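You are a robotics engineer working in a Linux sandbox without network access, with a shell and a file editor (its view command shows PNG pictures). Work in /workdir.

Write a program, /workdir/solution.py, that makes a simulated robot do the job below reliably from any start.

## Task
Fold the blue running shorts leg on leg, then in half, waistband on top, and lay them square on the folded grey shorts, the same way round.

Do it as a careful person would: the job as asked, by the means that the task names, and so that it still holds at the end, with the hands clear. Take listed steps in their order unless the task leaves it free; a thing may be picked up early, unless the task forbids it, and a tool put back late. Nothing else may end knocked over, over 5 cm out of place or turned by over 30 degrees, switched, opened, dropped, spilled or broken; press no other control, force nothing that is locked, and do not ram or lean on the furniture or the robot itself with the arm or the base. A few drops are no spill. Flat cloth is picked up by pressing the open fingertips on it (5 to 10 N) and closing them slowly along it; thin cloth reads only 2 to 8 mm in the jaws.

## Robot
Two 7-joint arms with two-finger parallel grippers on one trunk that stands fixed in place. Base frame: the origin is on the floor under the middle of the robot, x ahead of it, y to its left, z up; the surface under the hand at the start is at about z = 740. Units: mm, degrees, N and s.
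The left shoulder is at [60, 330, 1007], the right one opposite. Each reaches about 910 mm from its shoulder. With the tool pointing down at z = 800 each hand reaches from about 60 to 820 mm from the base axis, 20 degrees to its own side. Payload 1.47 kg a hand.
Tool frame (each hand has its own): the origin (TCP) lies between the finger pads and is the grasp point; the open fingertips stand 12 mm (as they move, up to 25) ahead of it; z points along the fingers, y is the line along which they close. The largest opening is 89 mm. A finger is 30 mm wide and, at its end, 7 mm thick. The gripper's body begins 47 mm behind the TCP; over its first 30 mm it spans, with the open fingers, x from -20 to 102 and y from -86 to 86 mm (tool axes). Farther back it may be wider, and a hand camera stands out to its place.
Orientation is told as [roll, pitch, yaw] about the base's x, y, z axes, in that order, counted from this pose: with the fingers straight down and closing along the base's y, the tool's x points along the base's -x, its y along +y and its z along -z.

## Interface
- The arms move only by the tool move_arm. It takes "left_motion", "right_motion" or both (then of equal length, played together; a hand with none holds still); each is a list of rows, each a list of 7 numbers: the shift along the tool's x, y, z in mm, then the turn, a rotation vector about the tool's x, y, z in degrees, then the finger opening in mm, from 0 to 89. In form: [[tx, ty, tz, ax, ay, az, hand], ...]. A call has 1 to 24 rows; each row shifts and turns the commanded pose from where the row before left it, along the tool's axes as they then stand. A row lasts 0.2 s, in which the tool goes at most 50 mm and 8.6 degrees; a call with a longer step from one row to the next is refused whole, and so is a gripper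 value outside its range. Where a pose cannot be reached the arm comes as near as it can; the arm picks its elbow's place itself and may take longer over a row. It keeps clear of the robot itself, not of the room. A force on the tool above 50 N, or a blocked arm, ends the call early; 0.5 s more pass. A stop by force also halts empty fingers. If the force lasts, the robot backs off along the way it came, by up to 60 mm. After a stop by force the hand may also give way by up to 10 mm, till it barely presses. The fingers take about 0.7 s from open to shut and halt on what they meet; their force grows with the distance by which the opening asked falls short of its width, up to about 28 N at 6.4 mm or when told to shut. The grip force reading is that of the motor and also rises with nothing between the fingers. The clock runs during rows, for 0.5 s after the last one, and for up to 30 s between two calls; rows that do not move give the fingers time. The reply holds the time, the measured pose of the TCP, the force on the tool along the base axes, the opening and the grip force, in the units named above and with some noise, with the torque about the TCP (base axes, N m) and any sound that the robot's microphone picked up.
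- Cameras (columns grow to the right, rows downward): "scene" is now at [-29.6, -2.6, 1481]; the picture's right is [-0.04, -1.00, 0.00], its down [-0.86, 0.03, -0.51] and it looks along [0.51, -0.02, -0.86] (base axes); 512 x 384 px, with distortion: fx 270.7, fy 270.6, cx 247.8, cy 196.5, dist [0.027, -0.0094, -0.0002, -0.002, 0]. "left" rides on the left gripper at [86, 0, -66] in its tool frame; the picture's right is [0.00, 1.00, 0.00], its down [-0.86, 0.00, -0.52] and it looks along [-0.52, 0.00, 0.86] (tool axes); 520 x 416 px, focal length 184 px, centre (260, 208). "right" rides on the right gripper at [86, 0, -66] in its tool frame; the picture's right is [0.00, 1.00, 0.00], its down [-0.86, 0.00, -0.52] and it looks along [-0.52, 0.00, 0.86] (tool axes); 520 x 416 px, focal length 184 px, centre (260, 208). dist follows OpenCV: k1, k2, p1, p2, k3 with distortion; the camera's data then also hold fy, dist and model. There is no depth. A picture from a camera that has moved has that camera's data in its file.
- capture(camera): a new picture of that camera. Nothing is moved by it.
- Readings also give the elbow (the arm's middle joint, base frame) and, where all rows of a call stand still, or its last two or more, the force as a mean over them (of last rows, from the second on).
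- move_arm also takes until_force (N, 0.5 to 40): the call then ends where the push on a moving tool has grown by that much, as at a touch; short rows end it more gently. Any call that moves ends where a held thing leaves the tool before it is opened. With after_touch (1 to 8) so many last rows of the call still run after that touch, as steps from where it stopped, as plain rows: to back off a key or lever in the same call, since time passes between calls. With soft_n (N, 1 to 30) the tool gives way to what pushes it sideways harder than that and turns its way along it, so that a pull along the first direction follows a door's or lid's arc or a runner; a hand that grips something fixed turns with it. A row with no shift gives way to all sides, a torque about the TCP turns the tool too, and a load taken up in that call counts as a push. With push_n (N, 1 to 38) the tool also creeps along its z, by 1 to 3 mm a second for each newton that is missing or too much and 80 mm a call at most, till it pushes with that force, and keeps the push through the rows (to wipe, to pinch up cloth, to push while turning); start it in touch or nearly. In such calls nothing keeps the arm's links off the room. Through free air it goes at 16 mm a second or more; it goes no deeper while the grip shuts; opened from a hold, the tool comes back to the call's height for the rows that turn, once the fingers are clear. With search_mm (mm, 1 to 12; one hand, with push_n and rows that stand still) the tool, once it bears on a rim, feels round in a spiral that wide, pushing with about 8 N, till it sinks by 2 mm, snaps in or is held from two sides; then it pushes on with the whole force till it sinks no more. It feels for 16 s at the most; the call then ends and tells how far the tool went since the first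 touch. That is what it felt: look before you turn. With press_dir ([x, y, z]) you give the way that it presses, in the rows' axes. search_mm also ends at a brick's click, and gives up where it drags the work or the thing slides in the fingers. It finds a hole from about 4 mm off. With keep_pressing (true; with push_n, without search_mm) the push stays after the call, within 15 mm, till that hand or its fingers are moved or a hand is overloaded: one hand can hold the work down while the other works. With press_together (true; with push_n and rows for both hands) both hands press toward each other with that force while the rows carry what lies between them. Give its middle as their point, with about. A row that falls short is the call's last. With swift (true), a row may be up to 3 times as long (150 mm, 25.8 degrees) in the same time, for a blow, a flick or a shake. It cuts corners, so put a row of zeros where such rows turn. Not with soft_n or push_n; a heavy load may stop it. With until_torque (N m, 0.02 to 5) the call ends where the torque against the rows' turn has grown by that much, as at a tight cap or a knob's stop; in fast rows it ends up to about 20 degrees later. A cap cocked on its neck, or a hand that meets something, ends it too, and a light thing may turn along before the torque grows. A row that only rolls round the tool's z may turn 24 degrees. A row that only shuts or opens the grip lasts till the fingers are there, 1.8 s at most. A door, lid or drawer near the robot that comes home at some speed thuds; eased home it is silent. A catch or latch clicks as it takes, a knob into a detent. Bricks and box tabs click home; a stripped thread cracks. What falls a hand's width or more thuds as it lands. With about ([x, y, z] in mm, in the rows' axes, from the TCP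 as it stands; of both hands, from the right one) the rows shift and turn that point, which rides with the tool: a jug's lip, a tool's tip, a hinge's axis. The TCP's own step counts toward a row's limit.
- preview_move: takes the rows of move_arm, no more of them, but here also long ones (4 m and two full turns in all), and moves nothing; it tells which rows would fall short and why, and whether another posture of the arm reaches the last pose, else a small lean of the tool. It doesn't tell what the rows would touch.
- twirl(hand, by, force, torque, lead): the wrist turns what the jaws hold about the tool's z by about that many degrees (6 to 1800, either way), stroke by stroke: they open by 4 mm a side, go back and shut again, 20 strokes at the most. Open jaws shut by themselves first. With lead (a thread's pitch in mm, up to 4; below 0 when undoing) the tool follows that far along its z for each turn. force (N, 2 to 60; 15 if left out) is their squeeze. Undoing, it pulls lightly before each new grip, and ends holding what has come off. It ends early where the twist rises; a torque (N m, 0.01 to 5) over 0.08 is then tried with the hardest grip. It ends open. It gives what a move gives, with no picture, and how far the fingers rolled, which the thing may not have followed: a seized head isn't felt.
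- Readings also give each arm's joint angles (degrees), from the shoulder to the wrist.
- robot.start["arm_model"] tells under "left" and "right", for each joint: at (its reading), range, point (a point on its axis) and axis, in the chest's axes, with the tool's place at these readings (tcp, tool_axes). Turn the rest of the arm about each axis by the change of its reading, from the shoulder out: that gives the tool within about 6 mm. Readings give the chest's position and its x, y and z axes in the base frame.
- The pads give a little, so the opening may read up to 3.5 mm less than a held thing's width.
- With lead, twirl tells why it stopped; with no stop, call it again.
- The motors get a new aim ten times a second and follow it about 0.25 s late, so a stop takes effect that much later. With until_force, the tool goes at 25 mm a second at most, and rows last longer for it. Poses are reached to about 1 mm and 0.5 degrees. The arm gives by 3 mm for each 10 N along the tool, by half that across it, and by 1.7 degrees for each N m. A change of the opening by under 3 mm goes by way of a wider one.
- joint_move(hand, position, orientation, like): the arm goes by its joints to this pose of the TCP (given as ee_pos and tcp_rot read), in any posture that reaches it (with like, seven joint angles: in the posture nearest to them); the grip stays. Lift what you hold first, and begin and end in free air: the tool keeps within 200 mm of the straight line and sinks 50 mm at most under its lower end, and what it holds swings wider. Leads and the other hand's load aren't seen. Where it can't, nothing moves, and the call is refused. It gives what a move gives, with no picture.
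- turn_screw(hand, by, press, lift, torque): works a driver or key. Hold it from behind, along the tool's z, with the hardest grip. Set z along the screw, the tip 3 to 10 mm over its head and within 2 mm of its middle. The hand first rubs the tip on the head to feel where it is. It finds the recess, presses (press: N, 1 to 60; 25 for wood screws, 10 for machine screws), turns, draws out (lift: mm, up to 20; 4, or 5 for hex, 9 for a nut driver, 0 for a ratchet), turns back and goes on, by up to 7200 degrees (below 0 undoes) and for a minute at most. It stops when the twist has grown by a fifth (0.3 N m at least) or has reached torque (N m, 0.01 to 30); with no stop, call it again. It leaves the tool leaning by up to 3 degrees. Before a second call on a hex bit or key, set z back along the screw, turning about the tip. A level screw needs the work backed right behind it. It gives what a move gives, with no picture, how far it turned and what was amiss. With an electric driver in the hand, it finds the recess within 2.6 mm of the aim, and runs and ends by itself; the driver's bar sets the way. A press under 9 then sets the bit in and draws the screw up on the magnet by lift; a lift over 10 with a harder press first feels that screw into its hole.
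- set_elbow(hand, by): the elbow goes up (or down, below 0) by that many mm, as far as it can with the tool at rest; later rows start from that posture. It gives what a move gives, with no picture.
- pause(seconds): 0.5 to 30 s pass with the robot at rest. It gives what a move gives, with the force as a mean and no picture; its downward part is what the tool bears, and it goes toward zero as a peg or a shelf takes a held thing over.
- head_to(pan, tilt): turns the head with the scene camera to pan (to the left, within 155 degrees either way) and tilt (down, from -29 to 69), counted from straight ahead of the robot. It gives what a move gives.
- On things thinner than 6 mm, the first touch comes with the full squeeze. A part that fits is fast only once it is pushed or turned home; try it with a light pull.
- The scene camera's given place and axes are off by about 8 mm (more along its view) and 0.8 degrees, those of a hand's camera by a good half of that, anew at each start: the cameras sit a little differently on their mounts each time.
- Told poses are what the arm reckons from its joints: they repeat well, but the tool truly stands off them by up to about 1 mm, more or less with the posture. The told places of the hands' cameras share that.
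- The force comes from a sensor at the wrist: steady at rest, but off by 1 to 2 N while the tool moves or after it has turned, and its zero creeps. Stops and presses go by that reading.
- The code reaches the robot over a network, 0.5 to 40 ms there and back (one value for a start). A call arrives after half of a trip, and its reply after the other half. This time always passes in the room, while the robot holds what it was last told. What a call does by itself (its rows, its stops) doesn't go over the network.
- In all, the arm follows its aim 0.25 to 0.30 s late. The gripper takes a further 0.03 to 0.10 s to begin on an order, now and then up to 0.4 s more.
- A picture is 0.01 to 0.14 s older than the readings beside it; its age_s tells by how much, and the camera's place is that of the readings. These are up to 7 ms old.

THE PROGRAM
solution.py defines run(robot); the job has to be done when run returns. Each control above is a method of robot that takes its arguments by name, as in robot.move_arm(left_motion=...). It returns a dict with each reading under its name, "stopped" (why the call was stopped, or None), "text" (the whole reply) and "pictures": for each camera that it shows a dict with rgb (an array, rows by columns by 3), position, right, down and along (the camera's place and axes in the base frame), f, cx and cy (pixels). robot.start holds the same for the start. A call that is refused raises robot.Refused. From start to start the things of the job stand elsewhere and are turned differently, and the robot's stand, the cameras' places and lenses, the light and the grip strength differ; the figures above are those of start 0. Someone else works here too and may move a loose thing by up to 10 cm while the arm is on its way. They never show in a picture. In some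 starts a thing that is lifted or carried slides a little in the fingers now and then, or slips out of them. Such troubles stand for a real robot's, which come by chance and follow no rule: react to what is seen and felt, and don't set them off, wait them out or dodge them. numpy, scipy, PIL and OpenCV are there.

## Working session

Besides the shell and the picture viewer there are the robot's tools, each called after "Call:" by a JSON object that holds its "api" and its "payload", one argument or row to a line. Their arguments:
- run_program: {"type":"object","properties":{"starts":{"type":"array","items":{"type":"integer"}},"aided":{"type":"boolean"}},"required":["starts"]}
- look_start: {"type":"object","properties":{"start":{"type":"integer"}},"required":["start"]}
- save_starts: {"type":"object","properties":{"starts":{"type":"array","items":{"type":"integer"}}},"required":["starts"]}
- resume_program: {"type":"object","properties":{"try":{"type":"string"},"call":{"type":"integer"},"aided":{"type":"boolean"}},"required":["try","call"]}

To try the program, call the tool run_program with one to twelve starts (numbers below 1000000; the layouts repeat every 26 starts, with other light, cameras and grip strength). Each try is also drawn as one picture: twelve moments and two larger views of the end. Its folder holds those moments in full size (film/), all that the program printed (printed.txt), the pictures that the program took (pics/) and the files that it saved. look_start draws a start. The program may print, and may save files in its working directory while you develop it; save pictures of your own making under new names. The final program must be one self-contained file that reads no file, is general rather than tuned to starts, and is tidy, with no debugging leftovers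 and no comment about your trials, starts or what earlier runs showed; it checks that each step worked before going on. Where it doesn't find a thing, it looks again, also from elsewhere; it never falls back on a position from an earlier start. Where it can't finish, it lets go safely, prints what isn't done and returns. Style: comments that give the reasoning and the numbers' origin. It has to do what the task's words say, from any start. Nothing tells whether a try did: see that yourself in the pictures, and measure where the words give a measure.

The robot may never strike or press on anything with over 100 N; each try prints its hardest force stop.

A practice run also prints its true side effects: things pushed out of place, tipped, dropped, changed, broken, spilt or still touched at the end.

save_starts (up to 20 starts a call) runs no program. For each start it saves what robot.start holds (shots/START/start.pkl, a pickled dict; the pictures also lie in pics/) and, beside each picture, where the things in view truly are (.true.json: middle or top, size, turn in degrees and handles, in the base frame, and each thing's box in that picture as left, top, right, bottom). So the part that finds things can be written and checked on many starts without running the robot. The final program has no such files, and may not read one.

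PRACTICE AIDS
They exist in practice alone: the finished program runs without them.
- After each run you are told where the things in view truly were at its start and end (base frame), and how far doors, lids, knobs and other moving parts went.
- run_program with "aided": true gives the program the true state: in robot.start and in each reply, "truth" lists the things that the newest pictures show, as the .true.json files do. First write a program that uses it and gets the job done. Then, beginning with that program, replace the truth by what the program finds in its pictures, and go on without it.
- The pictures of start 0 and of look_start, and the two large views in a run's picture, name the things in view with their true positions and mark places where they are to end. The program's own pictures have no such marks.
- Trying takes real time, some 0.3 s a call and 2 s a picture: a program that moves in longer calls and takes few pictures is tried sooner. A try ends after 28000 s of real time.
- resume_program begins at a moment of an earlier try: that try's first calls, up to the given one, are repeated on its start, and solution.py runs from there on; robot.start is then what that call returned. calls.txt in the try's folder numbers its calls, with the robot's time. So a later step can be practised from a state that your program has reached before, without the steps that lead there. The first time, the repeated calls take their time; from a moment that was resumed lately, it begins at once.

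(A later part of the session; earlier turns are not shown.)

View /workdir/pics/m.png

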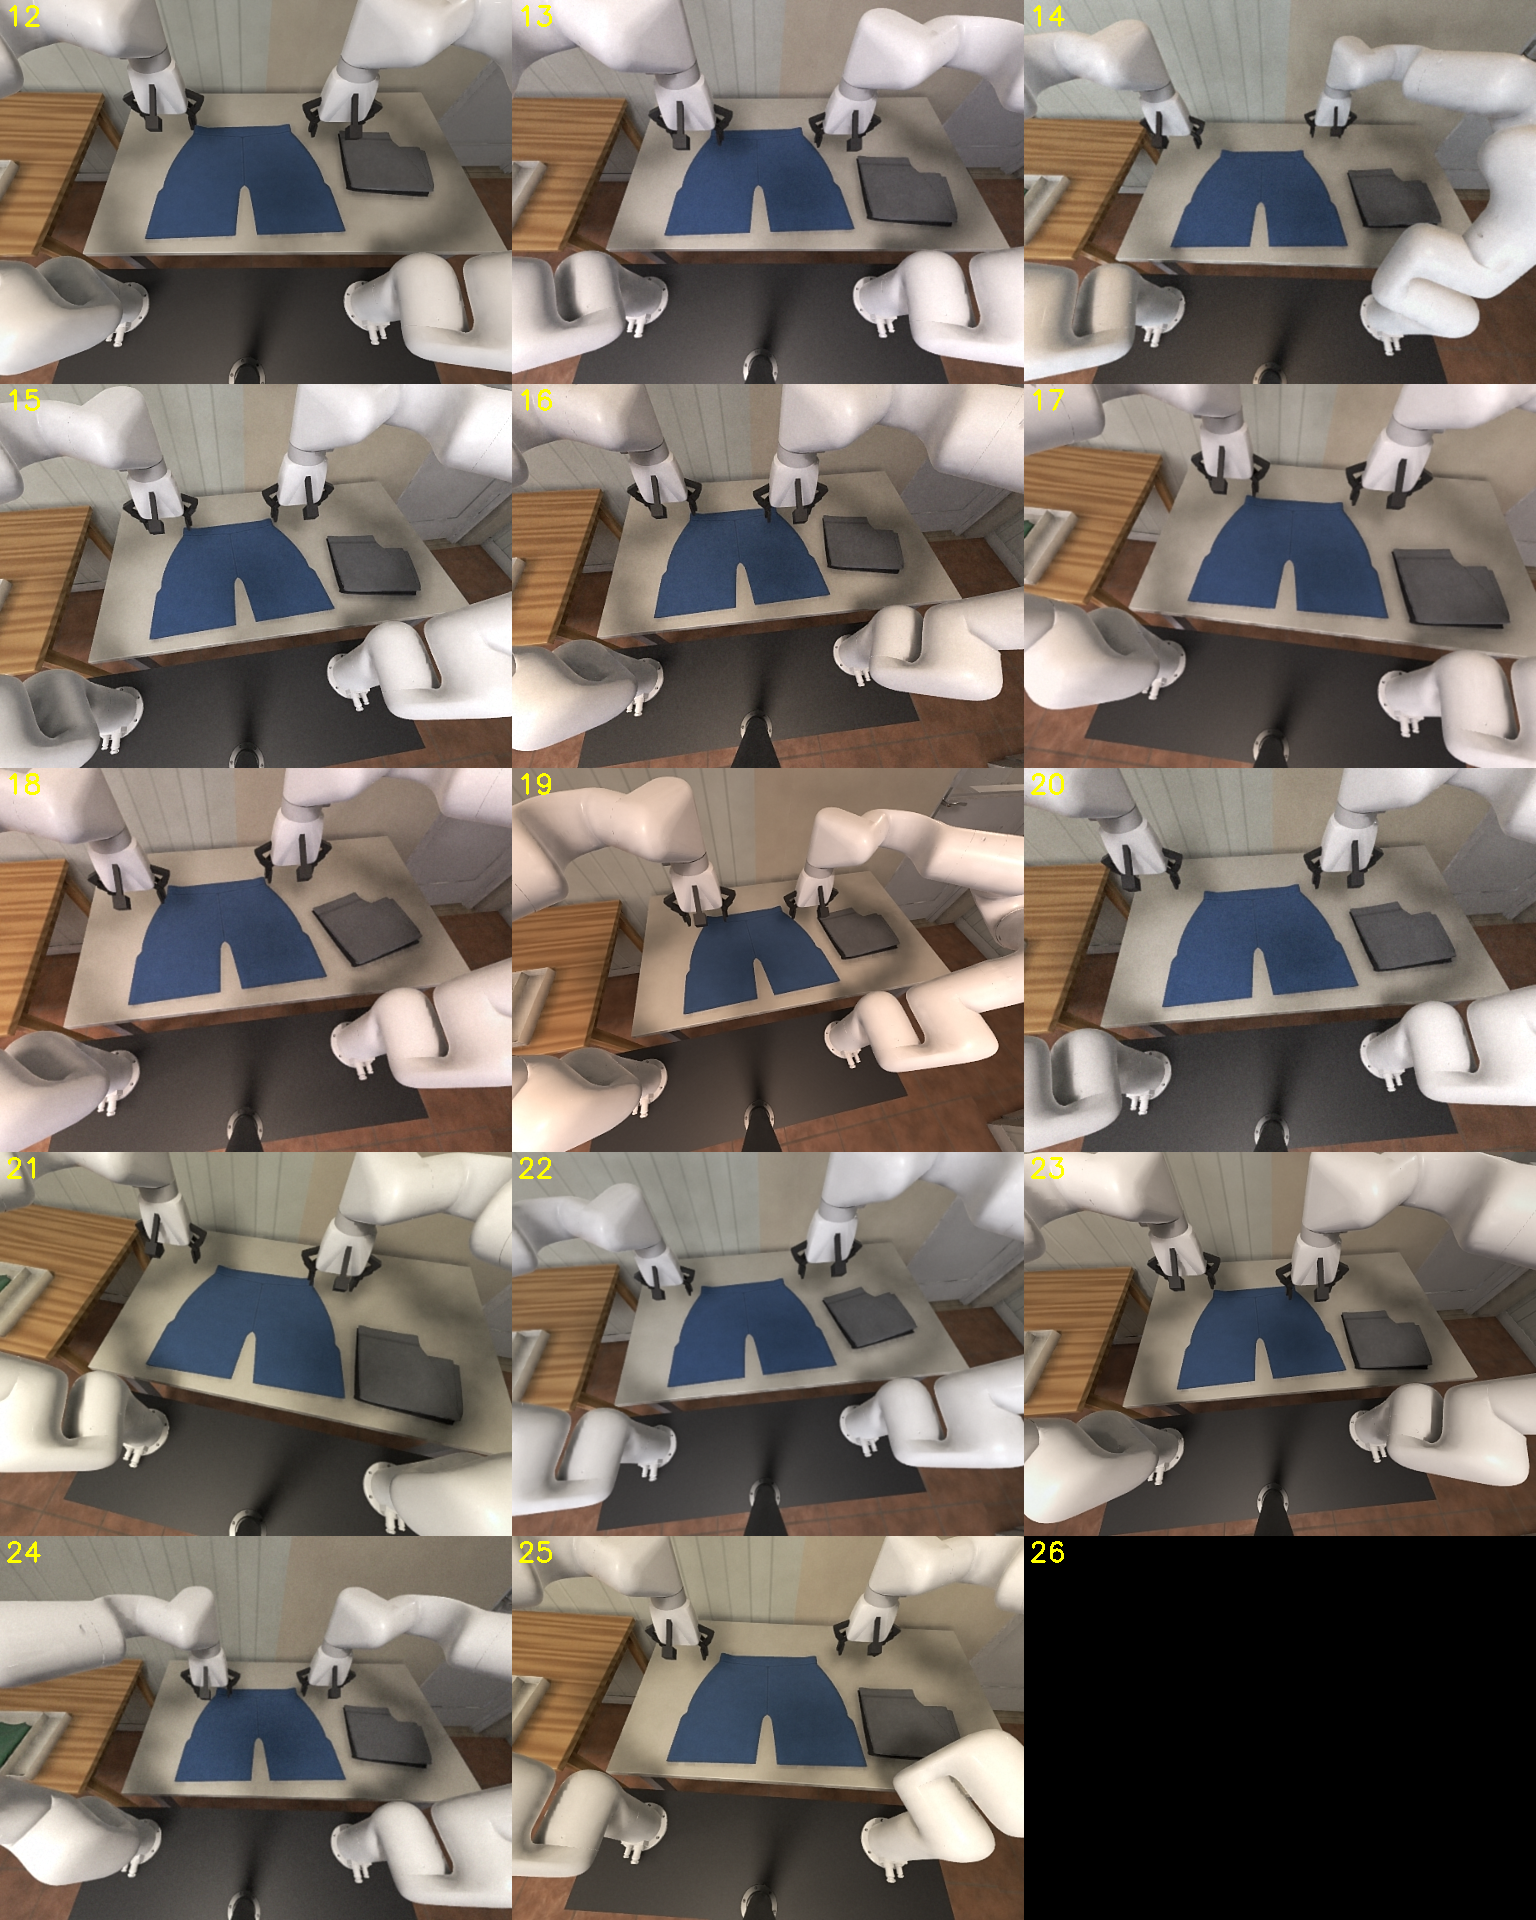

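```bash
cd /workdir; cat > tools.py <<'EOF'
import cv2, numpy as np, json, pickle
def project(pic, P):
    d = np.asarray(P, float) - np.asarray(pic['position'])
    z = d @ np.asarray(pic['along']); 
    zz = np.maximum(z,1e-3)
    x = d @ np.asarray(pic['right']) / zz; y = d @ np.asarray(pic['down']) / zz
    if pic.get('dist') is not None:
        k1,k2,p1,p2,k3 = pic['dist']; r2 = x*x+y*y
        g = 1+k1*r2+k2*r2*r2+k3*r2**3
        x, y = x*g+2*p1*x*y+p2*(r2+2*x*x), y*g+p1*(r2+2*y*y)+2*p2*x*y
        z = np.where(r2>3,-1,z)
    u = pic['cx']+pic['f']*x; v = pic['cy']+pic.get('fy',pic['f'])*y
    return np.where(z>1,u,-1e4), np.where(z>1,v,-1e4)
def ortho(pic, z=742, xr=(150,900), yr=(-850,500), s=1.0, grid=True):
    xs = np.arange(xr[1], xr[0], -s); ys = np.arange(yr[1], yr[0], -s)
    X,Y = np.meshgrid(xs,ys,indexing='ij')
    u,v = project(pic, np.stack([X,Y,np.full_like(X,z)],-1))
    im = cv2.remap(pic['rgb'], u.astype('f4'), v.astype('f4'), cv2.INTER_CUBIC)
    im = im[...,::-1].copy()
    if grid:
        for x in range(int(np.ceil(xr[0]/100)*100), int(xr[1]), 100):
            r=int((xr[1]-x)/s); cv2.putText(im,str(x),(2,r),0,0.4,(0,255,255),1)
            for y in range(int(np.ceil(yr[0]/100)*100), int(yr[1]), 100):
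                c=int((yr[1]-y)/s); cv2.drawMarker(im,(c,r),(0,255,255),0,7,1)
        for y in range(int(np.ceil(yr[0]/100)*100), int(yr[1]), 100):
            c=int((yr[1]-y)/s); cv2.putText(im,str(y),(c-10,12),0,0.4,(0,255,255),1)
    return im
def load(path):
    pic = json.load(open(path[:-4]+'.json')); pic['rgb']=cv2.imread(path)[...,::-1].copy()
    for k in ('position','right','down','along'): pic[k]=np.array(pic[k])
    return pic
EOF
python3 -c "
from tools import *
d=pickle.load(open('shots/4/start.pkl','rb'))
cv2.imwrite('pics/o.png',np.vstack([ortho(d['pictures'][c]) for c in ['scene','right']]))
"
cat > solution.py <<'EOF'
import numpy as np
from scipy.spatial.transform import Rotation as Rot
R0=np.diag([-1.,1,-1])
def run(robot):
    s=robot.start
    p=np.array(s['right_ee_pos'])
    def go(p,q):
        d=R0.T@(np.array(q)-p); n=int(np.ceil(np.linalg.norm(d)/45))
        r=robot.move_arm(right_motion=[[*(d/n),0,0,0,89]]*n)
        print(r['text']); print(r.keys(), r['pictures'].keys())
        return np.array(r['right_ee_pos'])
    p=go(p,[420,-520,950])
    r=robot.capture(camera='right'); print(r['text']); print(r.keys())
    p=go(p,[460,-520,850])
    robot.capture(camera='right')
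    p=go(p,[620,-520,850])
    robot.capture(camera='right')
    robot.capture(camera='scene')
    p=go(p,[620,0,880])
    robot.capture(camera='right')
    print(robot.preview_move(right_motion=[[-130,0,130,0,0,0,89],[0,200,0,0,0,0,89],[0,200,0,0,0,0,89]])['text'])
    print(robot.preview_move(left_motion=[[-130,0,130,0,0,0,89],[0,-200,0,0,0,0,89],[0,-200,0,0,0,0,89],[0,-200,0,0,0,0,89],[0,-200,0,0,0,0,89]]))
EOF
```

```text
(no output)
```

View /workdir/pics/o.png

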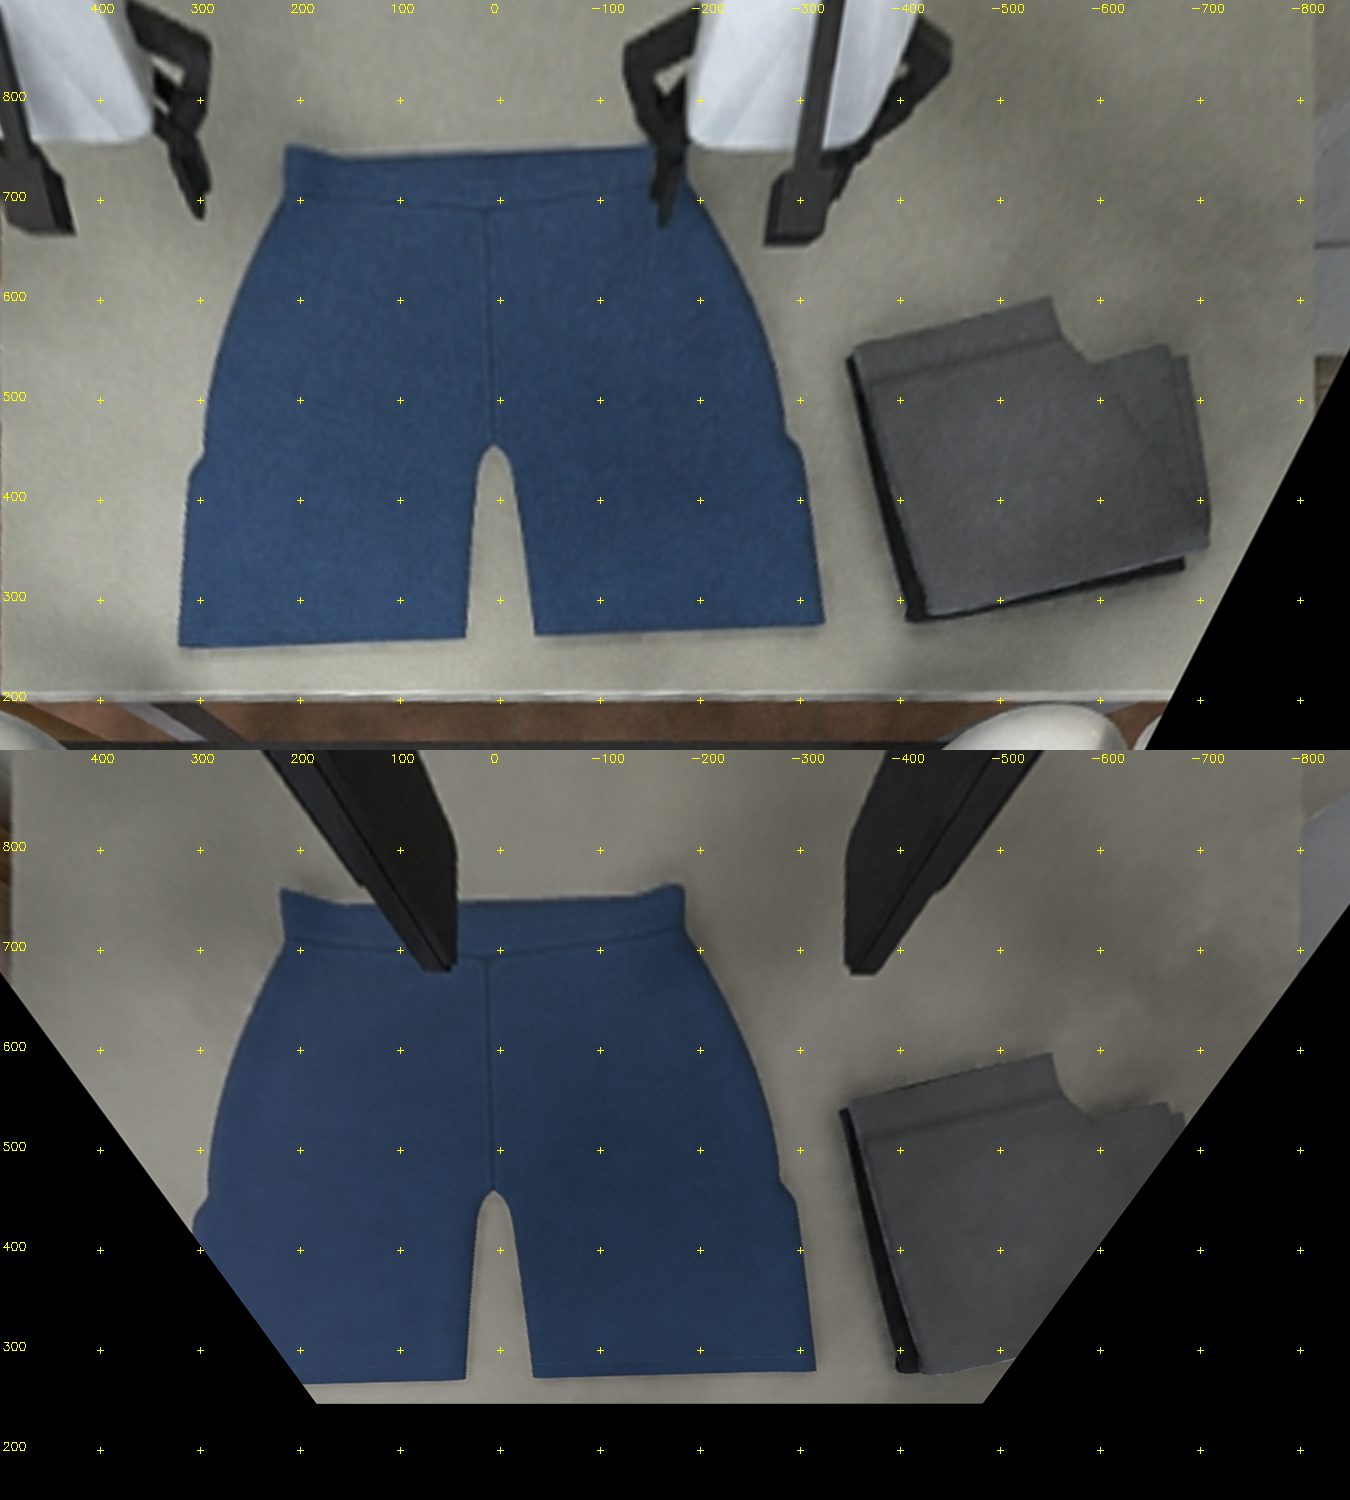

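Call:
{"api": "run_program", "payload": {
  "starts": [4],
  "aided": true
}}

```text
start 4: the program ran to its end; ended at 10 s after 11 calls; force stops 0; side effects: none; picture: runs/004_start4/film.png
truly, at the start (base frame, mm): blue running shorts middle [503.0, 10.0, 743.0], its own corners (two of the hem, then the upper outer ends) [[254.0, 319.0, 746.0], [276.0, -315.0, 746.0], [751.0, -180.0, 747.0], [737.0, 212.0, 751.0]], the middle of its top edge [745.0, 18.0, 742.0], 100% lying open; folded grey shorts middle [442.0, -521.0, 764.0], turned -75.0 degrees; folded black shorts middle [435.0, -517.0, 748.0], turned -78.0 degrees
truly, at the end (base frame, mm): blue running shorts middle [503.0, 10.0, 743.0], its own corners (two of the hem, then the upper outer ends) [[254.0, 319.0, 746.0], [276.0, -315.0, 746.0], [751.0, -180.0, 747.0], [737.0, 212.0, 751.0]], the middle of its top edge [745.0, 18.0, 742.0], 100% lying open
eft_torque', 'left_opening', 'left_grasp_force', 'left_joint angles', 'left_elbow', 'right_ee_pos', 'right_tcp_rot', 'right_ft_force', 'right_torque', 'right_opening', 'right_grasp_force', 'right_joint angles', 'right_elbow', "right joints allow a turn about the tool's z of", 'chest position', 'chest axes', 'head pan, tilt', 'truth', 'pictures']) dict_keys([])
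time_s: 9.6
left_ee_pos: [451.7, 243.9, 1008.4]
left_tcp_rot: [0.0, 0.0, -0.1]
left_ft_force: [0.0, 0.2, -0.1]
left_torque: [-0.02, 0.01, 0.0]
left_opening: 88.9
left_grasp_force: 0.0
left_joint angles: [77.0, -27.8, -54.6, 124.2, -23.2, 74.1, -147.6]
left_elbow: [77.0, 446.1, 1280.0]
right_ee_pos: [620.0, -1.0, 880.1]
right_tcp_rot: [0.0, 0.0, -0.1]
right_ft_force: [0.1, 0.4, -0.3]
right_torque: [-0.06, 0.02, 0.0]
right_opening: 88.9
right_grasp_force: 0.0
right_joint angles: [173.5, -60.1, -113.0, 70.8, -53.9, 81.0, -124.7]
right_elbow: [328.0, -312.1, 1135.0]
right joints allow a turn about the tool's z of: [300.0, -50.0]
chest position: [0.0, -0.0, 1007.1]
chest axes: [[1.0, 0.0, 0.0], [0.0, 1.0, 0.0], [0.0, 0.0, 1.0]]
head pan, tilt: [2.6, 53.5]
dict_keys(['stopped', 'text', 'time_s', 'left_ee_pos', 'left_tcp_rot', 'left_ft_force', 'left_torque', 'left_opening', 'left_grasp_force', 'left_joint angles', 'left_elbow', 'right_ee_pos', 'right_tcp_rot', 'right_ft_force', 'right_torque', 'right_opening', 'right_grasp_force', 'right_joint angles', 'right_elbow', "right joints allow a turn about the tool's z of", 'chest position', 'chest axes', 'head pan, tilt', 'truth', 'pictures']) dict_keys([])
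right hand would fall short: row 1, 2, 3 (row 1: joint 1 at its end (1 is at the shoulder); short by 138.0 mm and 0.0 degrees; no clear posture reaches the last pose from here)
{'stopped': None, 'text': 'left hand would fall short: row 2, 3, 4, 5 (row 2: the arm would meet the other arm; short by 23.0 mm and 0.0 degrees; no clear posture reaches the last pose from here)', 'left hand would fall short': 'row 2, 3, 4, 5 (row 2: the arm would meet the other arm; short by 23.0 mm and 0.0 degrees; no clear posture reaches the last pose from here)', 'truth': [{'name': 'blue running shorts', 'centre': [503.0, 10.0, 743.0], 'corners': [[276.0, -315.0, 746.0], [751.0, -180.0, 747.0], [737.0, 212.0, 751.0], [254.0, 319.0, 746.0]], 'top_z': 758.0, 'own_corners': [[254.0, 319.0, 746.0], [276.0, -315.0, 746.0], [751.0, -180.0, 747.0], [737.0, 212.0, 751.0]], 'lies_open': 1.0, 'neck': [745.0, 18.0, 742.0]}], 'pictures': {}}
```

```bash
cd /workdir; ls runs/004_start4 runs/004_start4/*/; cat runs/004_start4/calls.txt; head -45 runs/004_start4/printed.txt; python3 -c "
from tools import *
import glob
fs=sorted(glob.glob('runs/004_start4/pics/*right.png'))
print(fs)
ims=[cv2.resize(cv2.imread(f),None,fx=1.5,fy=1.5,interpolation=cv2.INTER_CUBIC) for f in fs[-4:]]
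ims=[np.clip(i*1.4,0,255).astype('u1') for i in ims]
cv2.imwrite('pics/o.png',np.vstack([np.hstack(ims[:2]),np.hstack(ims[2:])]))
"
```

```text
runs/004_start4:
calls.txt
film
film.png
pics
printed.txt
solution.py

runs/004_start4/film/:
00_0s.png
01_0s.png
02_6s.png
03_6s.png
04_6s.png
05_6s.png
06_6s.png
07_6s.png
08_6s.png
09_6s.png
10_10s.png
11_10s.png

runs/004_start4/pics/:
000_left.json
000_left.png
000_right.json
000_right.png
000_scene.json
000_scene.png
002_right.json
002_right.png
004_right.json
004_right.png
007_right.json
007_right.png
008_scene.json
008_scene.png
010_right.json
010_right.png
1 2.4 s move_arm
2 2.4 s capture
3 3.6 s move_arm
4 3.6 s capture
5 5.8 s move_arm
6 5.8 s capture
7 5.8 s capture
8 9.6 s move_arm
9 9.6 s capture
10 9.7 s preview_move
11 9.7 s preview_move
time_s: 2.4
left_ee_pos: [451.8, 244.2, 1008.3]
left_tcp_rot: [0.0, 0.0, -0.1]
left_ft_force: [-0.6, -0.2, -0.1]
left_torque: [0.03, -0.09, 0.0]
left_opening: 88.9
left_grasp_force: 0.0
left_joint angles: [77.0, -27.8, -54.6, 124.2, -23.3, 74.2, -147.6]
left_elbow: [77.0, 446.0, 1280.0]
right_ee_pos: [420.0, -520.2, 949.7]
right_tcp_rot: [0.2, -0.1, -0.1]
right_ft_force: [0.1, 0.6, -0.3]
right_torque: [-0.09, 0.02, 0.0]
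right_opening: 88.9
right_grasp_force: 0.1
right_joint angles: [58.7, -49.0, -70.2, 127.8, -46.2, 78.2, -170.6]
right_elbow: [-6.1, -535.2, 1213.0]
right joints allow a turn about the tool's z of: [360.0, -10.0]
chest position: [0.0, -0.0, 1007.1]
chest axes: [[1.0, 0.0, 0.0], [0.0, 1.0, 0.0], [0.0, 0.0, 1.0]]
head pan, tilt: [2.6, 53.5]
dict_keys(['stopped', 'text', 'time_s', 'left_ee_pos', 'left_tcp_rot', 'left_ft_force', 'left_torque', 'left_opening', 'left_grasp_force', 'left_joint angles', 'left_elbow', 'right_ee_pos', 'right_tcp_rot', 'right_ft_force', 'right_torque', 'right_opening', 'right_grasp_force', 'right_joint angles', 'right_elbow', "right joints allow a turn about the tool's z of", 'chest position', 'chest axes', 'head pan, tilt', 'truth', 'pictures']) dict_keys([])
taken
dict_keys(['stopped', 'text', 'taken', 'truth', 'pictures'])
time_s: 3.6
left_ee_pos: [451.6, 244.3, 1008.2]
left_tcp_rot: [0.0, 0.0, -0.1]
left_ft_force: [-0.2, 0.3, 0.0]
left_torque: [-0.04, -0.03, 0.0]
left_opening: 88.9
left_grasp_force: 0.1
left_joint angles: [77.0, -27.8, -54.5, 124.2, -23.3, 74.1, -147.6]
left_elbow: [77.1, 447.0, 1279.8]
right_ee_pos: [460.2, -519.2, 849.8]
right_tcp_rot: [0.1, 0.1, 0.0]
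right_ft_force: [0.1, 0.7, 0.2]
right_torque: [-0.09, 0.0, 0.0]
right_opening: 88.9
right_grasp_force: 0.0
right_joint angles: [74.5, -47.5, -91.5, 128.0, -54.6, 64.5, -166.5]
right_elbow: [52.9, -552.9, 1203.9]
right joints allow a turn about the tool's z of: [360.0, -10.0]
chest position: [0.0, 0.1, 1007.1]
chest axes: [[1.0, 0.0, 0.0], [0.0, 1.0, -0.0001], [0.0, 0.0001, 1.0]]
head pan, tilt: [2.6, 53.5]
['runs/004_start4/pics/000_right.png', 'runs/004_start4/pics/002_right.png', 'runs/004_start4/pics/004_right.png', 'runs/004_start4/pics/007_right.png', 'runs/004_start4/pics/010_right.png']
```

View /workdir/pics/o.png

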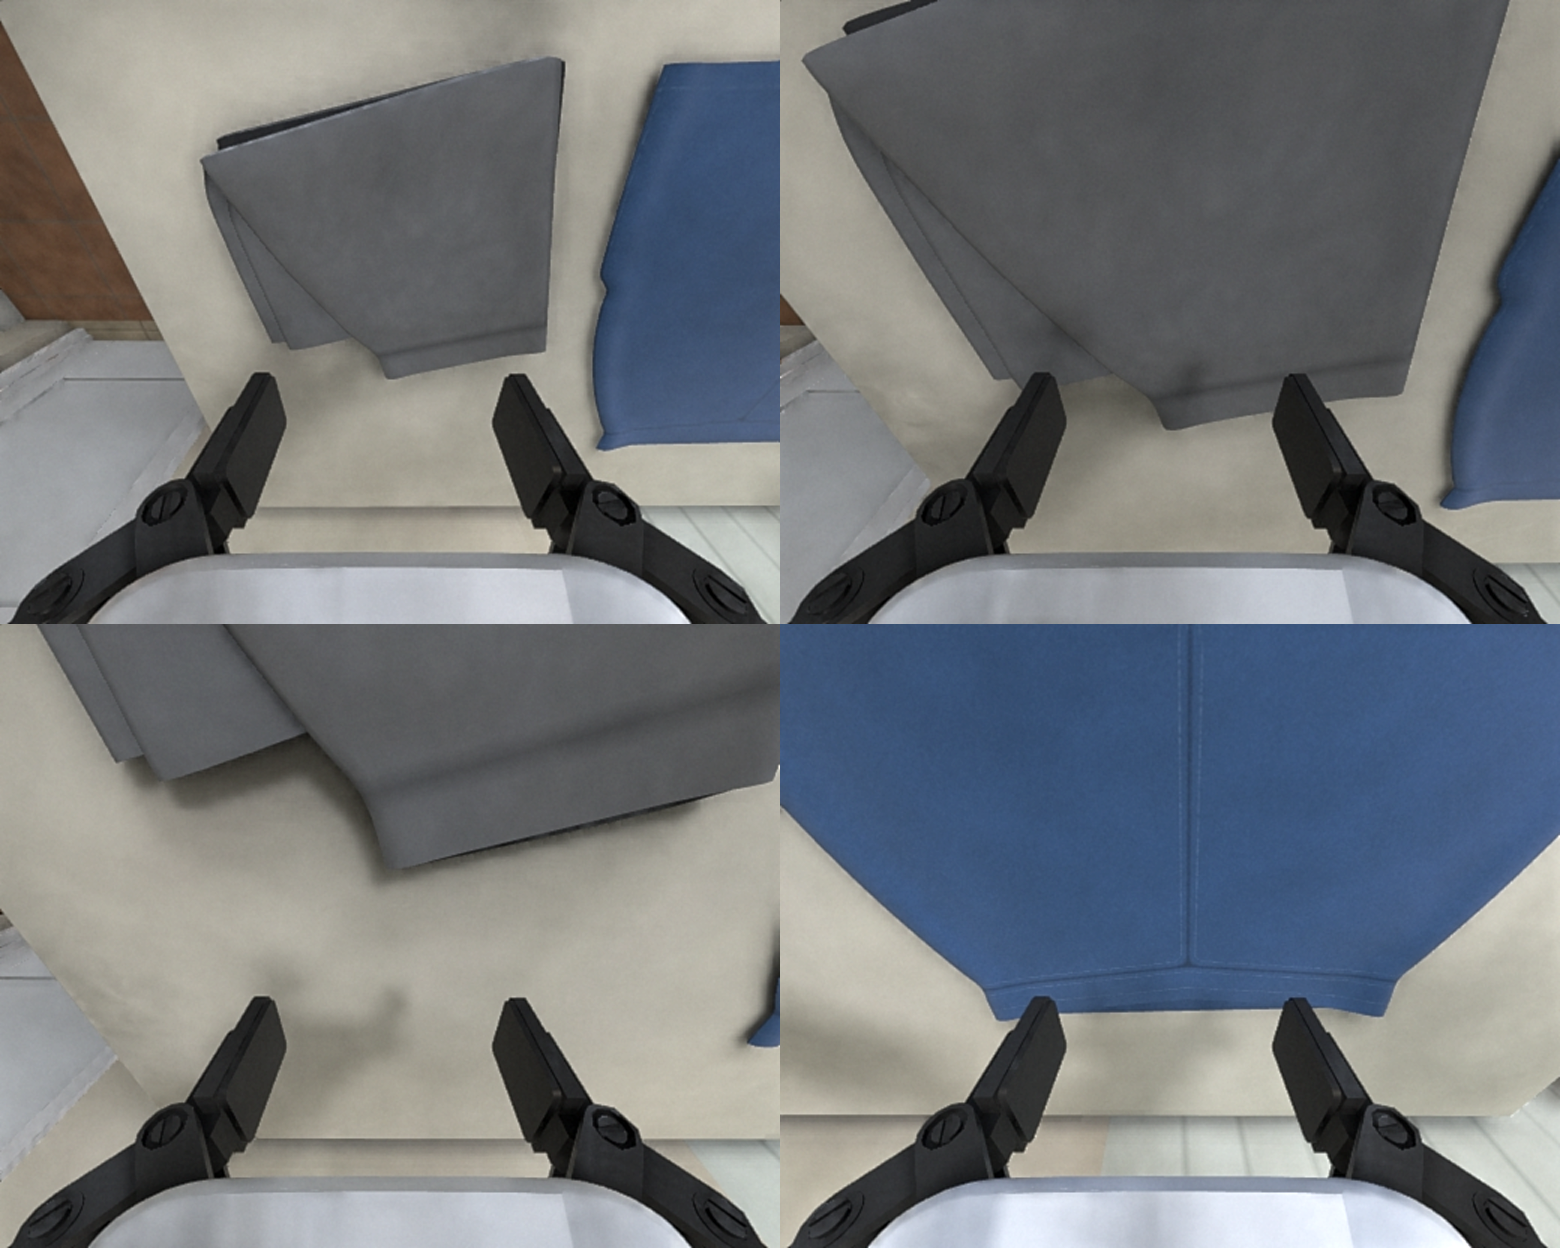

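View /workdir/runs/004_start4/film.png

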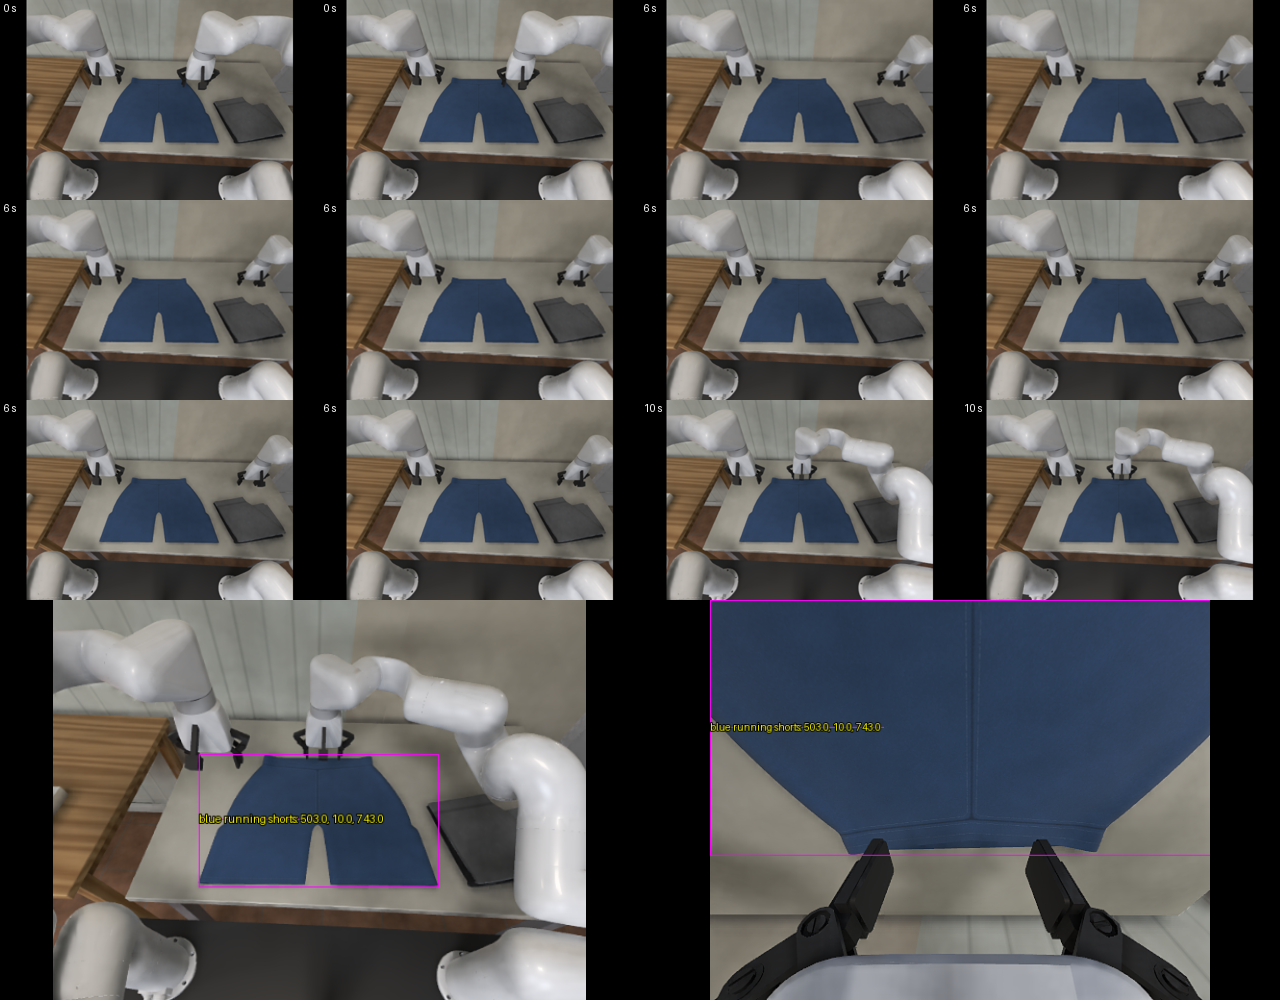

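```bash
mkdir -p /workdir/dev; cd /workdir; cat > dev/lib.py <<'EOF'
import numpy as np, cv2, time
from scipy.spatial.transform import Rotation as Rot
R0=np.diag([-1.,1,-1])
HANDS=('left','right')
def rv(v): return Rot.from_rotvec(np.radians(np.asarray(v,float))).as_matrix()
def orient(yaw, tilt=0, toward=0):
    """fingers down, turned by yaw, then leaned so that they point toward azimuth"""
    a=np.radians(toward)
    return rv(tilt*np.array([np.sin(a),-np.cos(a),0]))@rv([0,0,yaw])@R0
def rpy(R): return Rot.from_matrix(R@R0.T).as_euler('xyz',degrees=True)
class Bot:
    def __init__(s,robot):
        s.r=robot; s.last=robot.start
        s.grip={h:float(s.last[h+'_opening']) for h in HANDS}
        s.grip={h:(0 if g<9 else min(89,g)) for h,g in s.grip.items()}
    def pose(s,h):
        return np.array(s.last[h+'_ee_pos'],float), Rot.from_euler('xyz',s.last[h+'_tcp_rot'],degrees=True).as_matrix()@R0
    def rows(s,paths,step=40,turn=7.5,nmin=1):
        n=len(next(iter(paths.values())))
        cur={h:(*s.pose(h),s.grip[h]) for h in paths}
        out={h:[] for h in paths}
        for i in range(n):
            k=nmin; seg={}
            for h in paths:
                w=paths[h][i]; p,R,g=cur[h]
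                q=np.asarray(w[0],float) if w[0] is not None else p
                Q=w[1] if len(w)>1 and w[1] is not None else R
                g2=w[2] if len(w)>2 else g
                a=Rot.from_matrix(R.T@Q).as_rotvec(degrees=True)
                k=max(k,int(np.ceil(np.linalg.norm(q-p)/step)),int(np.ceil(np.linalg.norm(a)/turn)))
                seg[h]=(q,Q,g2,a)
            for h in paths:
                p,R,g=cur[h]; q,Q,g2,a=seg[h]
                for j in range(k):
                    out[h].append([*map(float,(R@rv(a*j/k)).T@(q-p)/k),*map(float,a/k),float(np.clip(g+(g2-g)*(j+1)/k,0,89))])
                cur[h]=(q,Q,g2)
        return out
    def play(s,rows,**kw):
        n=len(next(iter(rows.values())))
        for i in range(0,n,24):
            t=time.time()
            s.last=s.r.move_arm(**{h+'_motion':rows[h][i:i+24] for h in rows},**kw)
            for h in rows: s.grip[h]=rows[h][i:i+24][-1][6]
            s.show('%.0fs'%(time.time()-t),rows.keys())
            if s.last['stopped']: break
        return s.last
    def show(s,tag,hs=HANDS):
        L=s.last
        print(tag,'t',L['time_s'],*[f"{h[0]} {L[h+'_ee_pos']} {L[h+'_tcp_rot']} F{L[h+'_ft_force']} o{L[h+'_opening']} g{L[h+'_grasp_force']}" for h in hs],L['stopped'] or '')
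        ex=[l for l in L['text'].split('\n') if not l.startswith(('time_s','left_','right_','chest','head','left joints','right joints'))]
        if ex: print('   ',ex)
    def go(s,step=40,turn=7.5,nmin=1,kw={},**paths):
        paths={h:(v if isinstance(v,list) else [v]) for h,v in paths.items()}
        return s.play(s.rows(paths,step,turn,nmin),**kw)
    def preview(s,**paths):
        paths={h:(v if isinstance(v,list) else [v]) for h,v in paths.items()}
        rows=s.rows(paths,4000,179)
        return s.r.preview_move(**{h+'_motion':rows[h] for h in rows})['text']
    def cap(s,*cams):
        for c in cams:
            r=s.r.capture(camera=c)
        for t in r.get('truth',[]):
            if 'blue' in t['name']: print('  truth',{k:v for k,v in t.items() if k not in('name','box','corners')})
        return r['pictures'][c]
EOF
cat > dev/e1.py <<'EOF'
def run(robot):
    b=Bot(robot)
    # observer
    b.go(left=([285,300,800],orient(0),50), right=([330,60,830],orient(90,35,90),89))
    b.cap('left','right')
    b.go(left=([285,300,730],),step=10,kw=dict(until_force=4))
    b.cap('left','right')
    b.go(left=(None,None,0),nmin=14,kw=dict(push_n=7))
    b.cap('left','right')
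    p,R=b.pose('left')
    b.go(left=(p+[0,-10,50],),step=15)
    b.cap('left','right')
    b.go(left=(p+[0,-70,170],),step=20)
    b.cap('left','right','scene')
    b.go(right=([350,-400,1000],orient(0)))
    b.go(left=[([285,100,1000],),([290,-50,990],),([295,-200,900],),([300,-280,790],)],step=25)
    b.cap('left','scene')
    b.go(left=(None,None,50),nmin=4)
    b.go(left=([300,-280,850],))
    b.go(left=([300,200,1000],))
    b.cap('scene')
EOF
cat dev/lib.py dev/e1.py > solution.py
```

```text
(no output)
```

Call:
{"api": "run_program", "payload": {
  "starts": [4],
  "aided": true
}}

```text
start 4: the program ran to its end; ended at 35 s after 25 calls; force stops 0; side effects: none; picture: runs/005_start4/film.png
truly, at the start (base frame, mm): blue running shorts middle [503.0, 10.0, 743.0], its own corners (two of the hem, then the upper outer ends) [[254.0, 319.0, 746.0], [276.0, -315.0, 746.0], [751.0, -180.0, 747.0], [737.0, 212.0, 751.0]], the middle of its top edge [745.0, 18.0, 742.0], 100% lying open; folded grey shorts middle [442.0, -521.0, 764.0], turned -75.0 degrees; folded black shorts middle [435.0, -517.0, 748.0], turned -78.0 degrees
truly, at the end (base frame, mm): blue running shorts middle [458.0, -96.0, 748.0], its own corners (two of the hem, then the upper outer ends) [[249.0, -280.0, 747.0], [286.0, -323.0, 742.0], [739.0, -127.0, 745.0], [477.0, 124.0, 751.0]], the middle of its top edge [658.0, 50.0, 741.0], 58% lying open; folded grey shorts middle [442.0, -521.0, 764.0], turned -75.0 degrees; folded black shorts middle [435.0, -517.0, 748.0], turned -78.0 degrees
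, 'lies_open': 1.0, 'neck': [745.0, 18.0, 742.0]}
5s t 6.2 l [285.3, 299.6, 765.2] [0.0, 0.0, 0.0] F[-0.3, 0.2, 2.7] o50.4 g0.4 stopped in row 5 (left hand): the force on the tool changed by as much as was asked; the commanded pose now lies on the row's line, as far along as the tool got
    ["stopped in row 5 (left hand): the force on the tool changed by as much as was asked; the commanded pose now lies on the row's line, as far along as the tool got"]
  truth {'centre': [503.0, 10.0, 742.0], 'top_z': 758.0, 'own_corners': [[254.0, 319.0, 745.0], [276.0, -316.0, 745.0], [751.0, -181.0, 746.0], [737.0, 213.0, 750.0]], 'lies_open': 1.0, 'neck': [745.0, 18.0, 742.0]}
47s t 14.8 l [287.5, 299.9, 769.4] [-0.1, -0.4, 0.1] F[1.2, -1.9, 6.2] o6.8 g11.3 
  truth {'centre': [498.0, 19.0, 743.0], 'top_z': 761.0, 'own_corners': [[261.0, 308.0, 745.0], [279.0, -312.0, 745.0], [742.0, -173.0, 745.0], [734.0, 217.0, 750.0]], 'lies_open': 1.0, 'neck': [737.0, 25.0, 742.0]}
6s t 16.2 l [285.0, 290.5, 817.0] [-0.2, 0.0, 0.1] F[0.2, -0.2, -0.4] o4.0 g4.5 
  truth {'centre': [496.0, 20.0, 745.0], 'top_z': 809.0, 'own_corners': [[259.0, 299.0, 794.0], [279.0, -311.0, 745.0], [741.0, -171.0, 745.0], [730.0, 222.0, 750.0]], 'lies_open': 1.0, 'neck': [736.0, 28.0, 742.0]}
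8s t 18.3 l [287.6, 228.8, 939.6] [-0.2, 0.0, 0.1] F[0.0, -0.2, -0.8] o4.0 g3.5 
  truth {'centre': [485.0, 21.0, 761.0], 'top_z': 932.0, 'own_corners': [[262.0, 238.0, 917.0], [278.0, -312.0, 742.0], [743.0, -146.0, 745.0], [695.0, 245.0, 750.0]], 'lies_open': 0.92, 'neck': [720.0, 51.0, 742.0]}
14s t 21.6 r [349.9, -399.8, 1000.4] [0.1, -0.1, -0.1] F[0.1, 0.2, -0.2] o88.9 g0.0 
29s t 27.0 l [298.8, -253.7, 826.4] [0.2, 0.1, 0.1] F[-0.1, 0.7, -0.6] o4.0 g4.0 
7s t 28.0 l [300.2, -280.8, 791.1] [0.0, 0.1, 0.1] F[0.1, 0.5, 0.8] o4.4 g4.4 
  truth {'centre': [461.0, -98.0, 749.0], 'top_z': 792.0, 'own_corners': [[276.0, -269.0, 769.0], [286.0, -323.0, 742.0], [739.0, -127.0, 745.0], [480.0, 121.0, 760.0]], 'lies_open': 0.56, 'neck': [658.0, 50.0, 741.0]}
11s t 30.2 l [299.8, -280.6, 790.7] [0.0, 0.1, 0.1] F[-0.4, -0.2, 0.3] o50.4 g0.0 
6s t 31.3 l [299.6, -280.0, 849.8] [0.0, 0.1, 0.1] F[-0.6, -0.1, 0.4] o50.4 g0.3 
6s t 34.7 l [300.6, 200.3, 1001.2] [-0.1, 0.1, 0.1] F[-0.3, -0.5, 0.0] o50.4 g0.0 
  truth {'centre': [458.0, -96.0, 748.0], 'top_z': 782.0, 'own_corners': [[249.0, -280.0, 747.0], [286.0, -323.0, 742.0], [739.0, -127.0, 745.0], [477.0, 124.0, 751.0]], 'lies_open': 0.58, 'neck': [658.0, 50.0, 741.0]}
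```

```bash
cd /workdir; cat > mont.py <<'EOF'
import sys,glob,cv2,numpy as np,os
# mont.py run [pattern] [cols] [scale] [from] [to]
run=sys.argv[1]; pat=sys.argv[2] if len(sys.argv)>2 else 'pics/*.png'; cols=int(sys.argv[3]) if len(sys.argv)>3 else 3
sc=float(sys.argv[4]) if len(sys.argv)>4 else 1
d=sorted(glob.glob(f'runs/{run}*'))[0]
fs=[f for f in sorted(glob.glob(d+'/'+pat)) if not os.path.basename(f).startswith('000')]
if len(sys.argv)>5: fs=fs[int(sys.argv[5]):int(sys.argv[6])]
ims=[]
for f in fs:
    im=cv2.imread(f); im=cv2.resize(im,(int(520*sc),int(520*sc*im.shape[0]/im.shape[1])),interpolation=cv2.INTER_AREA if sc<1 else cv2.INTER_CUBIC)
    im=(255*(im/255.)**0.8).astype('u1')
    cv2.putText(im,os.path.basename(f)[:-4],(4,16),0,0.55,(0,255,255),2); ims.append(im)
H=max(i.shape[0] for i in ims)
ims=[np.pad(i,((0,H-i.shape[0]),(0,0),(0,0))) for i in ims]
while len(ims)%cols: ims.append(ims[0]*0)
cv2.imwrite('pics/m.png',np.vstack([np.hstack(ims[i:i+cols]) for i in range(0,len(ims),cols)])); print(len(fs))
EOF
python3 mont.py 005 'pics/*.png' 4 0.85; head -8 runs/005*/printed.txt
```

```text
14
2s t 3.7 l [285.2, 299.9, 800.6] [0.1, 0.0, 0.1] F[0.2, 0.1, 0.2] o50.4 g0.1 r [330.2, 60.2, 829.4] [-0.1, -35.0, 90.1] F[0.1, -0.2, -0.3] o88.9 g0.0 
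  truth {'centre': [503.0, 10.0, 743.0], 'top_z': 758.0, 'own_corners': [[254.0, 319.0, 746.0], [276.0, -315.0, 746.0], [751.0, -180.0, 747.0], [737.0, 212.0, 751.0]], 'lies_open': 1.0, 'neck': [745.0, 18.0, 742.0]}
5s t 6.2 l [285.3, 299.6, 765.2] [0.0, 0.0, 0.0] F[-0.3, 0.2, 2.7] o50.4 g0.4 stopped in row 5 (left hand): the force on the tool changed by as much as was asked; the commanded pose now lies on the row's line, as far along as the tool got
    ["stopped in row 5 (left hand): the force on the tool changed by as much as was asked; the commanded pose now lies on the row's line, as far along as the tool got"]
  truth {'centre': [503.0, 10.0, 742.0], 'top_z': 758.0, 'own_corners': [[254.0, 319.0, 745.0], [276.0, -316.0, 745.0], [751.0, -181.0, 746.0], [737.0, 213.0, 750.0]], 'lies_open': 1.0, 'neck': [745.0, 18.0, 742.0]}
47s t 14.8 l [287.5, 299.9, 769.4] [-0.1, -0.4, 0.1] F[1.2, -1.9, 6.2] o6.8 g11.3 
  truth {'centre': [498.0, 19.0, 743.0], 'top_z': 761.0, 'own_corners': [[261.0, 308.0, 745.0], [279.0, -312.0, 745.0], [742.0, -173.0, 745.0], [734.0, 217.0, 750.0]], 'lies_open': 1.0, 'neck': [737.0, 25.0, 742.0]}
6s t 16.2 l [285.0, 290.5, 817.0] [-0.2, 0.0, 0.1] F[0.2, -0.2, -0.4] o4.0 g4.5 
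```

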